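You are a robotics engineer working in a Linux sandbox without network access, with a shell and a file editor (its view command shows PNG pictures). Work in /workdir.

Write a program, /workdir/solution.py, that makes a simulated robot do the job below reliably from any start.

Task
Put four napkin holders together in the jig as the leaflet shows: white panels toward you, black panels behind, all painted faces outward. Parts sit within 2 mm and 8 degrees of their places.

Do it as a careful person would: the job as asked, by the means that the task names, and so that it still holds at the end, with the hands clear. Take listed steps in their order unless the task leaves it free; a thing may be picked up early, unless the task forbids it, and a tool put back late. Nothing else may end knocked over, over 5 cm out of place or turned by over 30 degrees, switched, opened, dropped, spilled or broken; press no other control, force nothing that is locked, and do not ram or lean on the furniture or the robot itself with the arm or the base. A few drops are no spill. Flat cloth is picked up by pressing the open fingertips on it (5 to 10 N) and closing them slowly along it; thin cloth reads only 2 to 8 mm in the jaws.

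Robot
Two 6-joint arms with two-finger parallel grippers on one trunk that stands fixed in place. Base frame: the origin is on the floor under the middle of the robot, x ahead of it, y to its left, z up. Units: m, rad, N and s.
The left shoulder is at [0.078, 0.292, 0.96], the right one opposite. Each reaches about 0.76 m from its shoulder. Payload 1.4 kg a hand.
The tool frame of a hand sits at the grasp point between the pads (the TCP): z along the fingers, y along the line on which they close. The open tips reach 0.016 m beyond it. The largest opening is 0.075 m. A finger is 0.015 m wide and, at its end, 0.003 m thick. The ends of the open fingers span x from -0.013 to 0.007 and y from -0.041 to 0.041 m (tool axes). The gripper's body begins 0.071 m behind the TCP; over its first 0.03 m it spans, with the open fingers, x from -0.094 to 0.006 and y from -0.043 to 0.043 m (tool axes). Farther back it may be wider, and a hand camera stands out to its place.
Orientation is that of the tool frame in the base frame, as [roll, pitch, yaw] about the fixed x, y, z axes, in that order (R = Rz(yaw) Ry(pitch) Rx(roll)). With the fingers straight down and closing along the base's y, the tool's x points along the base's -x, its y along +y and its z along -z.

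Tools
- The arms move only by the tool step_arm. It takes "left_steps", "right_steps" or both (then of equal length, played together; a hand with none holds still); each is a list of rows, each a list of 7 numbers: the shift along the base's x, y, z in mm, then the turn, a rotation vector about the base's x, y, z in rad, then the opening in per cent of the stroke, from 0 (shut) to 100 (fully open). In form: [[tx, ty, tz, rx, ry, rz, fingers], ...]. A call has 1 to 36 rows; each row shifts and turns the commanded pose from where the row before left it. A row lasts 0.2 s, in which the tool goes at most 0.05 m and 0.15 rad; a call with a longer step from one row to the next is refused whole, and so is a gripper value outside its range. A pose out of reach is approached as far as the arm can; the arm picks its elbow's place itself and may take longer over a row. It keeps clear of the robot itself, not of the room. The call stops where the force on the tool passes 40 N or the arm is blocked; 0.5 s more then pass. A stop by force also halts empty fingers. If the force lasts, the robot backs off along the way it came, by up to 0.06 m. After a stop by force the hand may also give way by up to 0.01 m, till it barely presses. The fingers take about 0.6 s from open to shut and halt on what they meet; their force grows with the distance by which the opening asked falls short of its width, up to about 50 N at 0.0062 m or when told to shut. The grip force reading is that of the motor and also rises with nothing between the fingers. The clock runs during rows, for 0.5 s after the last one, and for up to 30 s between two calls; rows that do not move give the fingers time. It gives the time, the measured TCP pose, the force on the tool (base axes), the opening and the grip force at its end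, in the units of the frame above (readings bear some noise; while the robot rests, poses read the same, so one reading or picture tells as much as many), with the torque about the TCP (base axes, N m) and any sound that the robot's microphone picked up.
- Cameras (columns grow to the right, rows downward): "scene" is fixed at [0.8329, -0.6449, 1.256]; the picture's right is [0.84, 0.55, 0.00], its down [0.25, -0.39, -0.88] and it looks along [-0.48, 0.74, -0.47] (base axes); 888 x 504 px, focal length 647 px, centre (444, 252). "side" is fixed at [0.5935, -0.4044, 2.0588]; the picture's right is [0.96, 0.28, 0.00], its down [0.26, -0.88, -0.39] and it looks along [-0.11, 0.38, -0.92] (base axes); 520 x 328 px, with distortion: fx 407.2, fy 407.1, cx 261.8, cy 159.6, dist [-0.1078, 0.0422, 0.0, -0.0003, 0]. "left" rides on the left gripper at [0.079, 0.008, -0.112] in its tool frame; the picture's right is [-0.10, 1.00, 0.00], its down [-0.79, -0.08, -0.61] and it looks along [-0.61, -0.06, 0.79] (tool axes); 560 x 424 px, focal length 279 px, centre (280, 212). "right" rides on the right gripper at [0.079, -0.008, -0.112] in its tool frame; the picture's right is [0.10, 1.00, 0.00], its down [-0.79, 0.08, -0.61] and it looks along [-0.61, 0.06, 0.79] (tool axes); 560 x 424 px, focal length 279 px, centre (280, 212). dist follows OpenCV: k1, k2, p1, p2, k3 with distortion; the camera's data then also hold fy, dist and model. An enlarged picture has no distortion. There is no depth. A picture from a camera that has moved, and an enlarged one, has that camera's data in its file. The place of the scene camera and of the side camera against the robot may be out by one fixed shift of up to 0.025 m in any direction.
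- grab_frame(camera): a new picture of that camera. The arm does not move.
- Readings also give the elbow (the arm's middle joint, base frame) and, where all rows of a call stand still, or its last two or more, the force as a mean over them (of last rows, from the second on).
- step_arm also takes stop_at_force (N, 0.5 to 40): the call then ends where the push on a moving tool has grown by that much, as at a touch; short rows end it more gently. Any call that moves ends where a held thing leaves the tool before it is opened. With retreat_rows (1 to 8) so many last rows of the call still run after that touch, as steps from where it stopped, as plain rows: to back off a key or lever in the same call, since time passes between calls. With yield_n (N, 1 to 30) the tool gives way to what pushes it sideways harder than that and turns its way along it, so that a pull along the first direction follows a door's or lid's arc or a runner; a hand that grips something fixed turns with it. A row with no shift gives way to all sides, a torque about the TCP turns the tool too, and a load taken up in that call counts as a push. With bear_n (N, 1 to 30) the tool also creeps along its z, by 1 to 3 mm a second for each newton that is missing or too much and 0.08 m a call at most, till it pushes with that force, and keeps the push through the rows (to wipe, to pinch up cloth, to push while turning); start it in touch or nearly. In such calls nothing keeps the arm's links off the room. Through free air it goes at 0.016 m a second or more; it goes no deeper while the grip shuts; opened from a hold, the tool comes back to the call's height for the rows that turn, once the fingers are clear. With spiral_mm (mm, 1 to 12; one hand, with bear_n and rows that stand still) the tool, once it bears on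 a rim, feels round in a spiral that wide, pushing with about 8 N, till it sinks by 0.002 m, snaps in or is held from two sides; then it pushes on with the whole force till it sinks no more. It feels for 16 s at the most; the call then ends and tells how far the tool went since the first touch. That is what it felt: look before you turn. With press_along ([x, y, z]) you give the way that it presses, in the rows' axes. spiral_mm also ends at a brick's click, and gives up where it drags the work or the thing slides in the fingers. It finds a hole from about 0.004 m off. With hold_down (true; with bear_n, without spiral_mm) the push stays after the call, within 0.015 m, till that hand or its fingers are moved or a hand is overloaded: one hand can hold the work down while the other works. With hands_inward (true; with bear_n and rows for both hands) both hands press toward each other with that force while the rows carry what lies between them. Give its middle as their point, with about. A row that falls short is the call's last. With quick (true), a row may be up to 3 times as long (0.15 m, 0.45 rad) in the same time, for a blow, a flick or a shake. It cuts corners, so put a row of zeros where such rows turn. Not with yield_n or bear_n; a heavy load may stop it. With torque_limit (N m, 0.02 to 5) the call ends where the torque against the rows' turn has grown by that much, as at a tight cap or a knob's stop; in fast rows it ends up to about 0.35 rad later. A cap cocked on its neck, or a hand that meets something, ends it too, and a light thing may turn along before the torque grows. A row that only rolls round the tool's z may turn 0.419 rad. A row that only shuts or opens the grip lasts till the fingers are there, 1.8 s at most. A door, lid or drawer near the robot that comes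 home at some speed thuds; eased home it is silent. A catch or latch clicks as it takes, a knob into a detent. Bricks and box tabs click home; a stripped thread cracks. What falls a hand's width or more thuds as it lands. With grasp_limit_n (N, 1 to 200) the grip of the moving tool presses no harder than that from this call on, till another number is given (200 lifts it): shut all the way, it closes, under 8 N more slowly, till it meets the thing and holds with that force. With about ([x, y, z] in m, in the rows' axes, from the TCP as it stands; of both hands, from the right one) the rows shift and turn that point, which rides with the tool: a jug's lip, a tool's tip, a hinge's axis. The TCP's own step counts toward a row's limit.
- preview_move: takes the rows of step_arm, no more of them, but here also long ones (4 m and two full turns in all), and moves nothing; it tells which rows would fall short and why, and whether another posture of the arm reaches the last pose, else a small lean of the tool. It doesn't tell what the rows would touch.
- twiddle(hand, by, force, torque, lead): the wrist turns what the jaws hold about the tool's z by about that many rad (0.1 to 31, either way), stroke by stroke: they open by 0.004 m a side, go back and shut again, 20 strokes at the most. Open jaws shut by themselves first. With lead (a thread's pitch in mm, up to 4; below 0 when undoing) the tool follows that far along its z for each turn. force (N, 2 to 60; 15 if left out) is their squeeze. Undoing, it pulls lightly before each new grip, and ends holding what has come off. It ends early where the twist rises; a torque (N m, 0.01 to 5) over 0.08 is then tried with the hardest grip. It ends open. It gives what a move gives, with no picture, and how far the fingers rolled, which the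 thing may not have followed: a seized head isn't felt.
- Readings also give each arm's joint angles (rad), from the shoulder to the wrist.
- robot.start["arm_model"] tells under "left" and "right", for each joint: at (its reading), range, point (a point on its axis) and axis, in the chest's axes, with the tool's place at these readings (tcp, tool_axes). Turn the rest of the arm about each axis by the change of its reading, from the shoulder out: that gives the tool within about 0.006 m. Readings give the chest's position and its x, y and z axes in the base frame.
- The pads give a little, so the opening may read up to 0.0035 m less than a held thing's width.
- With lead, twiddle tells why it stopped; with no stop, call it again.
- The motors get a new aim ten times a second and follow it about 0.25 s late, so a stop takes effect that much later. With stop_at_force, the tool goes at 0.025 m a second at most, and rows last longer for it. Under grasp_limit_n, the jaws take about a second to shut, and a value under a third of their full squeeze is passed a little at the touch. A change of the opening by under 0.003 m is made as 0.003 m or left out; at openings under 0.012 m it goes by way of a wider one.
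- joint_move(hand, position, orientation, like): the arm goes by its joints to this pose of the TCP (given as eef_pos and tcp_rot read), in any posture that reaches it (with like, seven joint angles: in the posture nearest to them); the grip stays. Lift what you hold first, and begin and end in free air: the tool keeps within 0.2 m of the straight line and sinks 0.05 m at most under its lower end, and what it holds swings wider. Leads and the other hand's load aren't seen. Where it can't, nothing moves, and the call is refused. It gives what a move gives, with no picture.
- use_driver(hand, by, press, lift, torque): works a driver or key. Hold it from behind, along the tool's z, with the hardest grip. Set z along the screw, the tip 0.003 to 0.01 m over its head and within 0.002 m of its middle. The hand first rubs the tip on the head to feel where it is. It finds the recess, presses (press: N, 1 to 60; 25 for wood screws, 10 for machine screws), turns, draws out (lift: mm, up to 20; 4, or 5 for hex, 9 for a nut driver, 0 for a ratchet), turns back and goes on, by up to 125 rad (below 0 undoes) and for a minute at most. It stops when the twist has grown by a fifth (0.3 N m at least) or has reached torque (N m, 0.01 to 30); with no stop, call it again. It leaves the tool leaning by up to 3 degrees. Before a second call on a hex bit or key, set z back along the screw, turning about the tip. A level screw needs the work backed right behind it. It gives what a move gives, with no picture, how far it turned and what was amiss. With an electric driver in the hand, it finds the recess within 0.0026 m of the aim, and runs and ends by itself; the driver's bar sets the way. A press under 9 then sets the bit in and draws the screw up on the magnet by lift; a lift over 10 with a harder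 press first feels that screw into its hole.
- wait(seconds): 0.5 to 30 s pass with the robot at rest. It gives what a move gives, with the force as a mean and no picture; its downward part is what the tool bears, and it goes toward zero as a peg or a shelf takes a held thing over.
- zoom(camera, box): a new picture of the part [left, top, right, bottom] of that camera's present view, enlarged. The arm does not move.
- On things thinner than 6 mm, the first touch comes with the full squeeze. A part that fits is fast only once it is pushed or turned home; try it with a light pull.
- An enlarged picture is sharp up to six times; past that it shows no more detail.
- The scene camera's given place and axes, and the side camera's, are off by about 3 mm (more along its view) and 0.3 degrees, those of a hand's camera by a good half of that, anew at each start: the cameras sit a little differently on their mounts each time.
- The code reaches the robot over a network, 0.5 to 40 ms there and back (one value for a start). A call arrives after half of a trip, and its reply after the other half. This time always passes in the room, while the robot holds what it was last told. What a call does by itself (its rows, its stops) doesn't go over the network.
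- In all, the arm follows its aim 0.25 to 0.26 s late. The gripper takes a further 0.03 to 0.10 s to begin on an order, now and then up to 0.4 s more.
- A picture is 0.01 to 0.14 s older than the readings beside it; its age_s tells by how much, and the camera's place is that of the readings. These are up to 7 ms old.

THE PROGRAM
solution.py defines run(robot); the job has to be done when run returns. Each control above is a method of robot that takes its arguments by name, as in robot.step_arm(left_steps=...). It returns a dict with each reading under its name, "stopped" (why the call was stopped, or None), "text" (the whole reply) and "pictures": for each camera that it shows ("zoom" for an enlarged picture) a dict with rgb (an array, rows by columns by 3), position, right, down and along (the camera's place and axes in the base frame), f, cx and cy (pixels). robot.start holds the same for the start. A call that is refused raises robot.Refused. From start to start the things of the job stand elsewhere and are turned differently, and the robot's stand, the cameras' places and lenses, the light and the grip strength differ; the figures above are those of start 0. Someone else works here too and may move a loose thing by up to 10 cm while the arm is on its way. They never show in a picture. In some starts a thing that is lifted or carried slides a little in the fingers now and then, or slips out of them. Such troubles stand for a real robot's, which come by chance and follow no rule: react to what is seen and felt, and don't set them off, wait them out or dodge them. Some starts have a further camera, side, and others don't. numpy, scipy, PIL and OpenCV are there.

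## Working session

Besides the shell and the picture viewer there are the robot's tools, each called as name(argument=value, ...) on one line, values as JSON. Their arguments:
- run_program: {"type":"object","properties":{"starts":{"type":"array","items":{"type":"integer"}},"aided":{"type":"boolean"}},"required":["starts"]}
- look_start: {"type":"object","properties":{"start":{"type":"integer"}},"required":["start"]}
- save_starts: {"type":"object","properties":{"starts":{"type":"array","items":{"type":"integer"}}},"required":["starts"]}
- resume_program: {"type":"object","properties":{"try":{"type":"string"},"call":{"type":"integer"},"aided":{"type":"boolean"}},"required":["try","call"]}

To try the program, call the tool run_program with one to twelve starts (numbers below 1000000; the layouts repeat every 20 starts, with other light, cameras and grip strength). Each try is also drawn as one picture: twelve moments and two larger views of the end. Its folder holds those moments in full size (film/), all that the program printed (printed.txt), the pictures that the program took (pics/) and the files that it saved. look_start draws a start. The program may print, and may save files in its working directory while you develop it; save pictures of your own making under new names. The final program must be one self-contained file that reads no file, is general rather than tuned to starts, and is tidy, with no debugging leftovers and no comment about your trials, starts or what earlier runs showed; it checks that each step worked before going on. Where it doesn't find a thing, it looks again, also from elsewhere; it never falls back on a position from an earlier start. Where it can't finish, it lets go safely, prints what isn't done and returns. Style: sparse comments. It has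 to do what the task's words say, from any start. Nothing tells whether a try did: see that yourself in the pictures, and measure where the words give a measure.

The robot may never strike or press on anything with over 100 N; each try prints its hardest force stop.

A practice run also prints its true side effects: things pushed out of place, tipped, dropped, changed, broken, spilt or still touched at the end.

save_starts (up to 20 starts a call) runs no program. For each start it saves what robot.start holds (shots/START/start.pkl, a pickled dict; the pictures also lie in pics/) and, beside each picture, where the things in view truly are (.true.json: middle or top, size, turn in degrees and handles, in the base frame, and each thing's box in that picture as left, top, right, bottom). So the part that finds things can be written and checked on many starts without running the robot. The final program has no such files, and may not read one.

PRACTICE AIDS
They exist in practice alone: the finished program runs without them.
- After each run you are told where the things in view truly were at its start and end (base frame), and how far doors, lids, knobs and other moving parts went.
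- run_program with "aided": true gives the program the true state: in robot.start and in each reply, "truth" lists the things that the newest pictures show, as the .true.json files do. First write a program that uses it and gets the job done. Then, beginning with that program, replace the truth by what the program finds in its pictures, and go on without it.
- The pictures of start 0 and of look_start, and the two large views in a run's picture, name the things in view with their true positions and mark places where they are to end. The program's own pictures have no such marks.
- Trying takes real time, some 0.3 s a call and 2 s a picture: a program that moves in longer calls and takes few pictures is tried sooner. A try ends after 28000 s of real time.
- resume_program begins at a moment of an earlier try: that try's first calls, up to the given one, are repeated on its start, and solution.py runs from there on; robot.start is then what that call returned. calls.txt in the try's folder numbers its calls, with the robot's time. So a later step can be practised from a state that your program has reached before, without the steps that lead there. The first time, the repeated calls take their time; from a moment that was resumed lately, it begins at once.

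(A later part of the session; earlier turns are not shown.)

```bash
cd /workdir; wc -l parts/*; cat dev/build.sh; ls runs | tail -20; cat parts/a_head.py parts/b_shapes.py
```

```text
    85 parts/a_head.py
   170 parts/b_shapes.py
   239 parts/c_vision.py
   360 parts/d_arm.py
   439 parts/e_cell.py
   299 parts/f_plan.py
   426 parts/g_job.py
  2018 total
#!/bin/bash
# dev/build.sh [main [checkpoint.pkl]] -> dev build with logging; no argument: final build
cd /workdir
if [ -z "$1" ]; then cat parts/*.py | grep -v '^ *log(' > solution.py; else
cat parts/*.py dev/debug.py dev/$1.py > solution.py
python3 -c "
import sys,zlib,base64
print('STATE=%r'%(base64.b64encode(zlib.compress(open(sys.argv[1],'rb').read())).decode() if len(sys.argv)>1 else ''))" $2 >> solution.py; fi
python3 -c "import ast;ast.parse(open('solution.py').read())"
027_start104
027_start105
027_start106
027_start108
028_start105
029_start102
030_start102
031_start110
031_start111
031_start113
031_start116
031_start117
031_start119
032_start111
034_start100
034_start101
034_start103
034_start104
034_start107
034_start113
"""Assemble four napkin holders in their jig.

Everything is planned in the station frame: origin on the table under the jig's middle,
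x along the panels, y away from the robot, z up.
"""
import contextlib
import functools
import itertools
import math

import cv2
import numpy as np
from scipy.ndimage import gaussian_filter1d, maximum_filter, maximum_filter1d, uniform_filter
from scipy.sparse.csgraph import dijkstra
from scipy.spatial import ConvexHull
from scipy.spatial.transform import Rotation

MM = 0.001
DEG = math.pi / 180
inv = np.linalg.inv
norm = np.linalg.norm
random = np.random.default_rng(0)


class Setback(Exception):
    """A step did not work out."""


# ---------------------------------------------------------------- poses

def pose(position=(0, 0, 0), turn=(0, 0, 0)):
    T = np.eye(4)
    T[:3, :3] = Rotation.from_rotvec(turn).as_matrix()
    T[:3, 3] = position
    return T


def shift(x=0.0, y=0.0, z=0.0):
    T = np.zeros(np.broadcast(x, y, z).shape + (4, 4)) + np.eye(4)
    T[..., 0, 3], T[..., 1, 3], T[..., 2, 3] = x, y, z
    return T


def rot(axis, angle):
    i, j = {"x": (1, 2), "y": (2, 0), "z": (0, 1)}[axis]
    T = np.zeros(np.shape(angle) + (4, 4)) + np.eye(4)
    T[..., i, i] = T[..., j, j] = np.cos(angle)
    T[..., j, i], T[..., i, j] = np.sin(angle), -np.sin(angle)
    return T


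def carry(T, points):
    if T.ndim == 2:
        return np.asarray(points) @ T[:3, :3].T + T[:3, 3]
    return np.asarray(points) @ T[:, :3, :3].transpose(0, 2, 1) + T[:, None, :3, 3]


def nudged(T, step):
    """T shifted by step[:3] and turned about its own origin by step[3:], in the outer axes."""
    out = pose(T[:3, 3] + step[:3], step[3:])
    out[:3, :3] = out[:3, :3] @ T[:3, :3]
    return out


def gap(A, B):
    """The step that nudges A into B."""
    return np.r_[B[:3, 3] - A[:3, 3], Rotation.from_matrix(B[:3, :3] @ A[:3, :3].T).as_rotvec()]


def amiss(A, B):
    """One length for how far two poses differ."""
    step = gap(A, B)
    return norm(step[:3]) + 0.04 * norm(step[3:])


def spread(shift_mm, turn_deg, frame=np.eye(4)):
    """Covariance of a nudge, from standard deviations along the frame's axes."""
    sigma = np.r_[np.ones(3) * shift_mm * MM, np.ones(3) * turn_deg * DEG]
    axes = np.kron(np.eye(2), frame[:3, :3])
    return axes @ np.diag(sigma ** 2) @ axes.T


def grid(*ticks):
    """All combinations of the ticks, one array for each."""
    return np.array(np.meshgrid(*ticks, indexing="ij"), float).reshape(len(ticks), -1)

# ---------------------------------------------------------------- shapes

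# Colours as they look on a face that is turned up; upright faces are shaded.
GREEN, GREY, CHAR = (92, 142, 102), (112, 112, 117), (30, 27, 24)
WOOD, HOLLOW, RIM = (226, 186, 108), (192, 152, 86), (46, 36, 28)
WHITE, SLOT, PAPER, METAL = (235, 230, 215), (45, 40, 32), (255, 255, 250), (62, 62, 62)
PAINT = {"base": WHITE, "white": (238, 238, 230), "black": (72, 72, 72)}
SHADE = np.float32([0.735, 0.7, 0.63])


class Solid:
    """A convex solid: corners, face planes with their colours, and edges (corner, corner, face, face)."""

    def __init__(self, corners, normals, colours, edges=()):
        self.corners, self.normals, self.offsets = corners, normals, (normals @ corners.T).max(1)
        self.colours, self.edges = np.float32(colours), np.array(edges, int)
        self.low, self.high = corners.min(0), corners.max(0)
        self.marking = (self.high - self.low).min() < 0.1 * MM


class Body:
    def __init__(self, solids, T=None, rides=False):
        self.solids, self.T, self.rides = solids, np.eye(4) if T is None else T, rides
        self.corners = np.vstack([solid.corners for solid in solids])


def prism(ring, low, high, top, side, bottom=None, frame=np.eye(4), top_ring=None):
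    """A solid over an anticlockwise outline, in millimetres."""
    n = len(ring)
    lower, upper = np.c_[ring, np.full(n, low)], np.c_[top_ring or ring, np.full(n, high)]
    run = np.roll(lower, -1, axis=0) - lower
    outward = np.cross(run, upper - lower)
    outward = outward / norm(outward, axis=1)[:, None]
    normals = np.vstack([outward, [0, 0, -1], [0, 0, 1]]) @ frame[:3, :3].T
    edges = []
    for i in np.flatnonzero(norm(run, axis=1) > 2.8):
        j = (i + 1) % n
        edges.append((n + i, n + j, i, n + 1))
        if high - low > 0.5 and not top_ring:
            edges.append((i, j, i, n))
        if high - low > 0.5 and outward[i] @ outward[i - 1] < 0.5:
            edges.append((i, n + i, i, (i - 1) % n))
    return Solid(carry(frame, np.vstack([lower, upper]) * MM), normals, [side] * n + [bottom or side, top], edges)


def oblong(x0, x1, y0, y1, radii=(0, 0, 0, 0)):
    ring = []
    for k, (x, y) in enumerate([(x1, y1), (x0, y1), (x0, y0), (x1, y0)]):
        r, diagonal = radii[k], (k + 0.5) * math.pi / 2
        cx, cy = x - r * np.sign(math.cos(diagonal)), y - r * np.sign(math.sin(diagonal))
        turns = (k + np.linspace(0, 1, 6 if r else 1)) * math.pi / 2
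        ring += [(cx + r * math.cos(a), cy + r * math.sin(a)) for a in turns]
    return ring


def mirrors(ring):
    """An outline and its mirror images in both axes."""
    return [[(sx * x, sy * y) for x, y in ring][::sx * sy] for sx in (1, -1) for sy in (1, -1)]


def hull(*boxes):
    """The convex hull of boxes, each given by its x, y and z values in millimetres."""
    corners = np.vstack([grid(*box).T for box in boxes]) * MM
    shell = ConvexHull(corners)
    normals = np.unique(shell.equations[:, :3].round(6), axis=0)
    return Solid(corners[shell.vertices], normals, [METAL] * len(normals))


def moved(solid, T):
    return Solid(carry(T, solid.corners), solid.normals @ T[:3, :3].T, solid.colours, solid.edges)


def skin(solid, spacing):
    """Points along the edges and face diagonals of a solid."""
    faces = ConvexHull(solid.corners).simplices
    pairs = {tuple(sorted(pair)) for face in faces for pair in itertools.combinations(face, 2)}
    lines = [np.linspace(*solid.corners[[a, b]], 2 + int(norm(solid.corners[a] - solid.corners[b]) / spacing))[1:-1]
             for a, b in sorted(pairs)]
    return np.vstack([solid.corners] + lines)


def station_solids():
    solids = [prism(oblong(-135, 135, -95, 95, [7] * 4), 0, 12.2, HOLLOW, CHAR)]
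    rims = [oblong(-13.5, 13.5, -95, 95), oblong(-47, 47, -20.5, 20.5), *mirrors(oblong(-47, 47, 71.5, 95))[:2],
            *mirrors(oblong(81, 135, 71.5, 95, (7, 0, 0, 0))), *mirrors(oblong(81, 135, -20.5, 20.5))[::2],
            *mirrors(oblong(114.5, 135, -71.5, 71.5))[::2]]
    solids += [prism(ring, 12.2, 16, WOOD, CHAR) for ring in rims]
    solids += [prism(ring, 0, 18.9, GREY, CHAR) for ring in mirrors(oblong(167.5, 292.5, -90, 90, [5] * 4))[::2]]
    solids += [prism(ring, 18.9, 18.92, SLOT, SLOT) for y in (24, 72)
               for ring in mirrors(oblong(179, 281, y - 1.6, y + 1.6))]
    solids += [prism(ring, 0, 3, GREY, CHAR) for ring in mirrors(oblong(330, 420, -85, 85, [3] * 4))[::2]]
    solids += [prism(ring, 3, 14.9, GREY, CHAR) for x in (332, 412) for ring in mirrors(oblong(x, x + 6, -83, 83))[::2]]
    return solids


def base_solids():
    """Origin in the middle of the painted top."""
    slots = [prism(ring, z, z + 0.02, SLOT, SLOT, frame=frame) for z, frame in ((0, np.eye(4)), (5.1, rot("x", math.pi)))
             for ring in mirrors(oblong(18.85, 37.15, 18.5, 21.5))]
    return [prism(oblong(-50, 50, -25.1, 25.1), -5.1, 0, WHITE, CHAR, WOOD)] + slots


def panel_solids(colour):
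    """Origin in the middle of the lower edge, painted face towards -y."""
    upright = rot("x", 90 * DEG)
    tabs = [prism(oblong(x - 9, x + 9, -5.1, 0), -1.45, 1.45, WOOD, WOOD, WOOD, upright) for x in (-28, 28)]
    return [prism(oblong(-50, 50, 0, 68.9, (8, 8, 0, 0)), -1.45, 1.45, PAINT[colour], RIM, WOOD, upright)] + tabs


def leaflet_solids(half_width=210):
    """Origin in the middle of the front foot."""
    sideways = rot("z", 90 * DEG) @ rot("x", 90 * DEG)
    wedge = prism([(0, 0), (193, 0), (134, 265)], -half_width, half_width, GREEN, PAPER, GREEN, sideways)
    wedge.edges = wedge.edges[np.any(wedge.edges[:, 2:] == 2, axis=1)]
    return [wedge]


def fingertip_solids(opening):
    half = opening / MM / 2 + 0.2
    roots, ends = oblong(-23, 6, half + 0.2, half + 6.3), oblong(-5.3, 5.6, half, half + 3.1)
    return [prism(root, -4, 16, METAL, METAL, top_ring=end) for root, end in zip(mirrors(roots)[:2], mirrors(ends))]


@functools.cache
def finger_solids(opening):
    solids = []
    for side in (1, -1):
        tip, neck, waist, heel, plate = ((xs, side * (opening / MM / 2 + np.array([0, thick])), zs) for xs, thick, zs in [
            ((-6.5, 5.6), 3.2, 16), ((-27, 6.5), 8, -6), ((-47, 7), 24, -24), ((-60, 7), 34, -36),
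            ((-93, 7), 34, (-42, -60))])
        solids += [hull(tip, neck), hull(neck, waist), hull(waist, heel, plate)]
    return solids


SHAPES = {"base": base_solids(), "white": panel_solids("white"), "black": panel_solids("black")}
SKINS = {kind: np.vstack([skin(solid, 25 * MM) for solid in solids if not solid.marking]) for kind, solids in SHAPES.items()}
# The middles of the painted and the raw face, z outward.
FACES = {"base": [np.eye(4), shift(z=-0.0055) @ rot("x", math.pi)],
         "white": [shift(0, side * 0.00145, 0.0345) @ rot("x", -side * 90 * DEG) for side in (-1, 1)]}
FACES["black"] = FACES["white"]
PALM = [hull(((-95, 7), (-44, 44), (-60, -101))), hull(((-80, -8), (-36, 36), (-101, -166))),
        hull(((76, 106), (-22, 22), (-112, -144))), hull(((-8, 80), (-16, 16), (-118, -140)))]
LINKS = [hull(((-35, 35), (-48, 48), (-40, 298))),
         hull(((-35, 35), (-40, 40), (-35, 35)), (-85, (-30, 30), (-10, 40)), ((-32, 32), (-36, 36), (220, 284))),
         hull(((-32, 32), (-40, 40), (-106, -42)), ((-90, 34), (-34, 34), (-32, 32)))]
TRUNK = [hull(((-100, 153), (-390, 390), (-125, -41))), hull(((-35, 35), (-35, 35), (-41, 900))),
         hull(((-90, 90), (-90, 90), (-900, -125))), *(hull(((-5, 125), (y - 65, y + 65), (-41, 45))) for y in (-300, 300))]


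def clearance(points, margins, bodies, enough=20 * MM):
    """For each row of points, the least room to the table and the bodies beyond the points' margins."""
    flat, need = points.reshape(-1, 3), np.broadcast_to(margins, points.shape[:2]).ravel()
    room = np.minimum(flat[:, 2] - need, enough)
    x, y, z = np.ascontiguousarray(flat.T)
    reach = need.max() + enough
    for body in bodies:
        corners = carry(body.T, body.corners)
        low, high = corners.min(0) - reach, corners.max(0) + reach
        near = np.flatnonzero((z < high[2]) & (x > low[0]) & (x < high[0]) & (y > low[1]) & (y < high[1]) & (z > low[2]))
        local = carry(inv(body.T), flat[near])
        for solid in body.solids:
            if len(near) and not solid.marking:
                beyond = np.maximum(np.maximum(solid.low - local, local - solid.high), 0)
                outside = np.sqrt(np.einsum("nk,nk->n", beyond, beyond))
                close = np.flatnonzero(outside < reach)
                distance = (local[close] @ solid.normals.T - solid.offsets).max(1)
                distance = np.where(outside[close] > 0, np.maximum(distance, outside[close]), distance)
                room[near[close]] = np.minimum(room[near[close]], distance - need[near[close]])
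    return room.reshape(points.shape[:2]).min(1)
```

```bash
cd /workdir; cat parts/g_job.py
```

```text
# ---------------------------------------------------------------- the job

def squared(part, grasp):
    """A grasp as the closed jaws make it: on the part's middle plane and square to it."""
    axis = np.eye(3)[abs(grasp[:3, 1]).argmax()]
    middle = (part.solids[0].low + part.solids[0].high) / 2
    closing = grasp[:3, 1] * np.sign(grasp[:3, 1] @ axis)
    return nudged(grasp, np.r_[axis * (middle - grasp[:3, 3]), np.cross(closing, axis)])


def sits(part, place):
    limits = np.repeat([MM, DEG], 3) * ((2.5, 2.5, 2, 7, 2, 2) if place.pocket else (1.8, 1.8, 1.4, 1.8, 1.4, 1.6))
    return any(np.all(abs(gap(T, part.T)) < limits) for T in place.variants())


def lean(part, place):
    return abs(gap(place.T, part.T)[3])


class Job:
    def __init__(self, robot):
        self.cell = Cell(robot)
        self.plan = Planner(self.cell)
        rows = [[Place(f"{row} {side}", "base", shift(x, y, 0.0175)) for side, x in (("left", -0.064), ("right", 0.064))]
                for row, y in (("back", 0.046), ("front", -0.046))]
        walls = [("black", shift(y=0.02) @ HALF_TURN), ("white", shift(y=-0.02))]
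        # The leaflet's order: all bases, then row by row from the back, black before white.
        self.steps = [rows[0] + rows[1]] + [[Place(pocket.name, kind, T, pocket) for pocket in row]
                                            for row in rows for kind, T in walls]
        self.places = [place for step in self.steps for place in step]
        self.fumbles = 0

    # -- taking

    def sight(self, arm, part):
        """Find a part again from close by."""
        view = arm.shoot(arm.frame(carry(part.T, part.corners), 190))
        priors = [spread((0.5, 0.3, 0.2), (1, 0.2, 0.3))] if part.racked else [spread(2, 3), spread(6, 7)]
        seen = self.cell.refit(part, [view], priors)
        if seen is False or not seen and part.top[2, 2] > 0.8:
            self.cell.lose(part)
        return view

    def arrive(self, arm, part, tool, opening):
        """Go to a tool pose near a part, and tell whether the part lies as expected."""
        planned = part.T
        arm.other.park()
        arm.grip(opening)
        arm.travel(arm.joints(tool))
        if not arm.locate().placed and part.racked:
            raise Setback("the rack is not to be made out")
        self.cell.ground(part, self.sight(arm, part))
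        return amiss(planned, part.T) < 5 * MM

    def clasp(self, arm, part, width):
        before = arm.asked
        arm.grip(0)
        if not max(width - 0.0045, 1.2 * MM) < arm.opening < width + 0.003:
            arm.grip(before)
            raise Setback(f"the {arm.side} hand did not get the {part.kind} part")
        arm.load, arm.width, arm.grasp = part, width, squared(part, inv(part.T) @ arm.tool)
        part.racked = False
        self.cell.sync()

    def pick(self, arm, part, grip):
        lift, bodies = rise(part.kind), self.plan.surroundings(part)
        for opening in np.minimum(grip.opening + np.array([0.009, 0.004, 0]), STROKE):
            if np.isfinite(effort(arm, part.T @ grip.poses, opening, lift, bodies)[0]):
                break
        by_faces = grip.width < 0.01

        def tool(back):
            return approach(part, grip, back)[0]

        def look():
            return arm.locate() if by_faces else self.sight(arm, part)

        if not self.arrive(arm, part, tool(0.06 if leans(part, grip) else lift), opening):
            return
        arm.steer(lambda: tool(0.04 if by_faces else 0.016), look, 2 * MM)
        arm.steer(lambda: tool(0), look, 1.5 * MM, 3, pace=5 * MM, stop_at_force=20)
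        if amiss(arm.tool, tool(0)) > 5.5 * MM:
            arm.balk(arm.joints(tool(0)))
        self.clasp(arm, part, grip.width)
        start = arm.tool
        arm.move(shift(z=0.024 if by_faces else 0.018) @ start, pace=4 * MM)
        arm.move(shift(z=lift) @ start)

    def drag(self, part):
        """Draw a part over the table under the shut fingertips."""
        way = self.plan.coaxing(part)
        if way is None:
            raise Setback(f"a {part.kind} part lies out of reach")
        arm, touch, end = way
        grip, slide = inv(part.T) @ touch, (end - part.T)[:2, 3]
        if not self.arrive(arm, part, shift(z=0.03) @ touch, 0):
            return
        arm.steer(lambda: shift(z=0.005) @ part.T @ grip, lambda: self.sight(arm, part), 1.8 * MM)
        tip = inv(part.top) @ part.T @ grip @ shift(z=0.016)
        hooks = -tip[2, 2] < math.cos(UPRIGHT) - 0.01
        down = shift(z=(part.T @ grip - arm.tool)[2, 3] - (0.009 if hooks else 0.003)) @ arm.tool
        caught = shift(*part.top[:3, 1] * np.sign(tip[1, 3]) * 0.012 * hooks) @ down
        arm.follow([arm.tool, down, caught, shift(*slide) @ caught, shift(*slide, 0.015) @ caught], 4 * MM)
        arm.move(shift(z=0.03) @ arm.tool)
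        part.T = end
        self.cell.forget(part)
        self.plan.failures += 0.5

    # -- holding

    def gauge(self, arm, views):
        """Correct the held part's pose in the hand from pictures."""
        slides = [spread((2, 0.5, 2), (0.6, 2, 0.6), arm.tool), spread((8, 3, 8), (3, 10, 3), arm.tool)]
        pads = arm.tool @ shift(z=0.01)
        swivels = pads @ rot("y", np.array([22, -22, 44, -44, 66, -66, 88, -88]) * DEG) @ inv(pads) @ arm.load.T
        if not self.cell.refit(arm.load, views, slides, swivels):
            raise Setback(f"the {arm.load.kind} part is not to be made out in the hand")
        arm.grasp = inv(arm.load.T) @ arm.tool

    @staticmethod
    def release(arm):
        start, arm.load = arm.tool, None
        arm.grip(arm.width + 0.009)
        arm.move(shift(z=0.045) @ start, pace=8 * MM)

    def lay_down(self, arm, tool):
        arm.other.park()
        arm.travel(arm.joints(shift(z=0.045) @ tool))
        arm.locate()
        arm.steer(lambda: tool, arm.locate, 1.5 * MM, 3, pace=6 * MM, stop_at_force=20)
        self.release(arm)

    def discard(self, arm):
        part = arm.load
        self.lay_down(arm, self.plan.dumping(arm))
        self.cell.forget(part)

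    def hand_over(self, giver, places):
        taker, part = giver.other, giver.load
        q, grip = self.plan.meeting(giver, places)
        taker.park()
        giver.travel(q)
        giver.locate()
        taker.grip(grip.width + 0.023)

        def tool(back):
            return part.T @ grip.poses[0] @ shift(z=-back)

        # The taker sees the part edge on as it closes in, so it has a look at the face beforehand.
        face = part.T @ FACES[part.kind][0]
        towards = (tool(0.05) @ taker.mount - face)[:3, 3]
        towards /= norm(towards)
        normal = face[:3, 2] * np.sign(face[:3, 2] @ (towards + [0, 0, 1]))
        facing = towards + 0.8 * normal + [0, 0, 0.4]
        taker.face([face[:3, 3] + 0.006 * normal], span=(0.17, 0.24), facing=facing / norm(facing))
        self.gauge(giver, [taker.shoot(taker.frame(carry(part.T, part.corners), 190))])
        taker.travel(taker.joints(tool(0.05)))
        taker.steer(lambda: tool(0.035), None, 3 * MM)
        try:
            taker.steer(lambda: tool(0), None, 2 * MM, 3, pace=6 * MM, stop_at_force=20)
            self.clasp(taker, part, grip.width)
        except Setback:
            taker.move(tool(0.05), pace=8 * MM)
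            raise
        giver.load = None
        giver.grip(giver.width + 0.021)
        giver.move(giver.tool @ shift(z=-0.05), pace=8 * MM)

    # -- setting in

    def lay_in(self, arm, home, look):
        """Dip one corner of a base into its pocket, then lay it flat against the end wall and the side wall in turn."""
        signs = np.array([(1, 1, 0), (1, -1, 0), (-1, 1, 0), (-1, -1, 0)])
        corners = signs * [0.05, 0.025, 0] - [0, 0, 0.0055]
        pivots = shift(*corners.T)
        edges = home @ pivots @ rot("x", -7 * DEG * signs[:, 1]) @ inv(pivots)
        dips = edges @ pivots @ rot("y", 3.5 * DEG * signs[:, 0]) @ inv(pivots)
        cost = effort(arm, shift(z=0.006) @ dips @ arm.grasp, 0.05, 0.01, self.plan.surroundings(), slack=1)
        k = np.argmin(cost + random.uniform(0, 0.2, 4))
        dip, edge = dips[k], edges[k]

        def tool(T, along, across, up=1.2):
            return shift(*(home[:3, :3] @ (signs[k] * [along, across, 0]) + [0, 0, up]) * MM) @ T @ arm.grasp

        def heights():
            return (carry(arm.load.T, corners) - carry(home, corners))[:, 2]

        arm.steer(lambda: tool(dip, -3, -3, 7), look, 3 * MM, 2)
        for _ in range(3):
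            arm.move(tool(dip, -3, -3), pace=2.5 * MM)
            look()
            if heights()[k] < 2.5 * MM:
                break
        # It hovers meanwhile: pressed down, it would not slide, and pressed sideways, it would not sink.
        arm.follow([arm.tool, tool(dip, 4, -3), tool(edge, 3.5, -3), tool(edge, 0, -2), tool(edge, 0, 4),
                    tool(home, 0, 3.5), tool(home, 0, 0, 0), tool(home, 0, 0, -3)], 2 * MM)
        look()
        return heights().max() < 2.4 * MM

    @staticmethod
    def slot_in(arm, place, look):
        """Lower a panel's tabs into their slots; where they land beside them, lift, correct and lower again."""
        def tool(height):
            return shift(z=height) @ place.T @ arm.grasp

        arm.steer(lambda: tool(0.008), look, 1.6 * MM, 3)
        way = [arm.tool]
        for _ in range(6):
            step = damped(gap(arm.load.T, place.T)) * [1, 1, 0, 1, 1, 1]
            above = nudged(way[-1], step) if len(way) > 1 else nudged(arm.tool, step)
            depth = 0.011 if len(way) > 1 else (arm.load.T - place.T)[2, 3] + 0.0025
            arm.follow(way + [above, shift(z=-depth) @ above], 1.8 * MM)
            look()
            log("   LAND", gap(place.T, arm.load.T) * U)
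            if (arm.load.T - place.T)[2, 3] < 3 * MM:
                for _ in range(3):
                    if carry(inv(place.T) @ arm.load.T, [[-0.04, 0, 0], [0.04, 0, 0]])[:, 2].max() < 1 * MM:
                        return True
                    arm.move(shift(z=-0.002) @ tool(0), pace=1 * MM)
                    look()
                return False
            way = [arm.tool, shift(z=0.011) @ arm.tool]
        return False

    @staticmethod
    def right(arm, place, grip):
        """The slots leave a panel room to lean; taking hold of it from above sets it upright."""
        arm.grip(0.021)
        arm.steer(lambda: shift(z=0.002) @ place.T @ grip, arm.locate, 1.5 * MM, 2, pace=6 * MM, stop_at_force=20)
        arm.grip(0)
        arm.width = 0.003
        arm.move(shift(z=-0.002) @ arm.tool)

    def insert(self, arm, place):
        cell, part, helper = self.cell, arm.load, arm.other
        way = np.argmin(self.plan.placing(arm, part, held(arm), place, slack=1))

        def tool(height):
            return shift(z=height) @ place.variants()[way] @ arm.grasp

        helper.park()
        arm.travel(arm.joints(tool(rise(part.kind))))
        arm.locate()
        around = carry(place.T, grid((-0.06, 0.06), (-0.03, 0.03), (-0.005, 0.02)).T)
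        if place.pocket:
            arm.move(tool(0.03))
            helper.face(carry(place.T, grid((-0.04, 0, 0.04), 0, 0.004).T), span=(0.16, 0.24),
                        facing=np.array([0, -0.82, 0.57]), bodies=arm.bodies(arm.joints(tool(0))))

        def second_view():
            return [helper.locate(helper.frame(np.vstack([around, carry(part.T, part.corners)])))] if place.pocket else []

        def look():
            views = [arm.locate(arm.frame(around, 260))] + second_view()
            if not any(view.placed for view in views):
                raise Setback("the jig is not to be made out")
            if place.pocket:
                cell.refit(place.pocket.part, views, [spread((0.3, 0.3, 0.02), (0.02, 0.02, 0.3))])
            self.gauge(arm, views)
            log("   LOOK err", gap(place.variants()[way], part.T) * U)

        look()
        for _ in range(4):
            if not np.isfinite(self.plan.placing(arm, part, held(arm), place, slack=1.5)[way, 0]):
                raise Setback(f"the {part.kind} part lies badly in the hand")
            arm.steer(lambda: tool(0.014), look, 4 * MM)
            if self.slot_in(arm, place, look) if place.pocket else self.lay_in(arm, place.variants()[way], look):
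                break
            arm.move(shift(z=0.016) @ arm.tool, pace=5 * MM)
            look()
        else:
            raise Setback(f"the {part.kind} part does not go in")
        for attempt in range(7):
            if attempt:
                self.right(arm, place, arm.grasp)
            self.release(arm)
            cell.wait(1.5)
            priors = [spread(0.5, (3, 0.5, 0.5)) if place.pocket else spread(1, 1.5), spread(5, 6)]
            if not cell.refit(part, [arm.locate(arm.frame(around, 260))] + second_view(), priors):
                cell.lose(part)
            log("   FINAL err", gap(place.variants()[way], part.T) * U)
            if not sits(part, place):
                raise Setback(f"the {part.kind} part does not sit")
            if not place.pocket or lean(part, place) < 1.5 * DEG:
                break
        if not place.pocket:
            part.T = part.T @ HALF_TURN if way else part.T
            part.T = nudged(place.T, gap(place.T, part.T) * [1, 1, 0, 0, 0, 1])
        place.part, part.seat, self.plan.failures = part, place, 0
        arm.barred, helper.barred = [], []

    # -- the whole

    def deliver(self, arm, places):
        """Set the held part in; where this grip is unfit or has failed twice, change it."""
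        part, plan = arm.load, self.plan
        if arm.width > 0.01:
            with contextlib.suppress(Setback):
                self.gauge(arm, [arm.shoot(arm.frame(carry(part.T, part.corners)))])
        places = plan.open_places(part, places)
        costs = [plan.placing(arm, part, held(arm), place, slack=1).min() for place in places]
        log("HOLD", arm.side, six(arm.grasp), np.array(costs))
        if np.isfinite(costs).any() and self.fumbles != 2:
            self.insert(arm, places[np.argmin(costs)])
        elif part.kind == "base" and arm.grasp[2, 2] < 0:
            self.lay_down(arm, plan.resting_spot(arm, [pocket for pocket in self.steps[0] if not pocket.part]))
        else:
            self.hand_over(arm, places)

    def choose(self, places):
        """Pick up the most fitting part for one of these places, or make one fit to be picked up."""
        cell, plan, kind, options = self.cell, self.plan, places[0].kind, []
        for part in cell.loose(kind):
            way = plan.fetch(part, places)
            if not way and part.top[2, 2] < 0.8:
                way = plan.fetch(part, places, slack=1) or plan.fetch(part, places, slack=2.5)
                if not way:
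                    continue
            cost = way[1].cost[0] if way else 5 * REGRIP + random.uniform()
            cost -= 6 * REGRIP * any(plan.covers(part, place) for place in places) + 3 * REGRIP * (not part.racked)
            # Far black panels go first, while the hand can lean over the jig; near white ones while places are many.
            options.append((cost + {"base": 0, "black": -2000, "white": 100}[kind] * part.T[1, 3], part, way))
        if not options:
            raise Setback(f"the {kind} parts are out of reach")
        _, part, way = min(options, key=lambda option: option[0])
        log("CHOOSE", kind, six(part.T), [round(o[0], 1) for o in options], way and (way[0].side, six(way[1].poses[0]), way[1].cost))
        if way:
            self.pick(way[0], part, way[1])
        else:
            self.drag(part)

    def inspect(self):
        """Look the holders over from both sides, and open the places whose parts do not sit."""
        views = []
        for arm in self.cell.nearest_arms(np.zeros(3))[::-1]:
            arm.other.park()
            side = -0.45 if arm.side == "left" else 0.45
            try:
                arm.face([[0, 0, 0.1]], span=(0.2, 0.28), facing=np.array([side, -0.45, 0.77]))
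            except Setback:
                continue
            views.append(arm.locate(arm.frame(grid((-0.13, 0.13), (-0.09, 0.09), (0, 0.09)).T)))
        views = [view for view in views if view.placed]
        if not views:
            raise Setback("the holders are not to be made out")
        walls = [place for place in self.places if place.pocket]
        for place in walls[::-1]:
            part = place.part
            seen = self.cell.refit(part, views, [spread(0.5, (2, 0.5, 0.5)), spread(3, 4)])
            log("   INSPECT", place.kind, place.name, seen, gap(place.T, part.T) * U)
            if seen is False or not sits(part, place):
                place.part = part.seat = None
        if not all(place.part for place in walls):
            return False
        for place, arm in itertools.product(walls, self.cell.nearest_arms(np.zeros(3))):
            if lean(place.part, place) > 2.5 * DEG and self.plan.failures < 6:
                for grip in self.plan.setters(arm, place.part, place, 1).poses:
                    arm.other.park()
                    arm.travel(arm.joints(shift(z=0.045) @ place.T @ grip))
                    arm.steer(lambda: shift(z=0.045) @ place.T @ grip, arm.locate, 2 * MM)
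                    self.right(arm, place, grip)
                    self.release(arm)
                    self.plan.failures += 1
                    return False
        return True

    def withdraw(self):
        """Lift the hands that are down among things."""
        for arm in self.cell.arms:
            if arm.room(arm.q[None], self.cell.scene(), cargo=arm.cargo)[0] < TRANSIT:
                arm.move(shift(z=0.045) @ arm.tool, pace=8 * MM)

    def advance(self):
        """Do what comes next; True once all is done and checked."""
        places = next(filter(None, ([place for place in step if not place.part] for step in self.steps)), [])
        holder = next((arm for arm in self.cell.arms if arm.load), None)
        if holder and self.fumbles >= 5:
            self.discard(holder)
        elif holder:
            self.deliver(holder, places)
        elif self.cell.missing():
            self.cell.search(RACKS + [(place.kind, place.T) for place in places])
        elif places:
            self.choose(places)
        else:
            return self.inspect()
        return False

    def work(self):
        for _ in range(250):
            try:
                if self.plan.failures:
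                    self.withdraw()
                if self.advance():
                    return
                self.fumbles = 0
            except (Setback, self.cell.robot.Refused) as reason:
                log("SETBACK", reason)
                self.plan.failures += 1
                self.fumbles += 1
                if self.plan.failures > 16:
                    raise
        raise Setback("the work makes no headway")

    def leave(self):
        """Lay down whatever is still held, and take the hands clear."""
        self.withdraw()
        for arm in sorted(self.cell.arms, key=lambda arm: arm.load is not None) * 2:
            with contextlib.suppress(Setback, self.cell.robot.Refused):
                if arm.load:
                    self.discard(arm)
                arm.park()


def run(robot):
    job = Job(robot)
    try:
        job.cell.survey()
        job.work()
        print("The four napkin holders are put together.")
    except (Setback, robot.Refused) as reason:
        undone = [f"{place.name} {place.kind}" for place in job.places if not place.part]
        print(f"Stopped, as {reason}. Not done: {', '.join(undone) or 'the last check'}.")
    if job.cell.rig:
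        job.leave()
```

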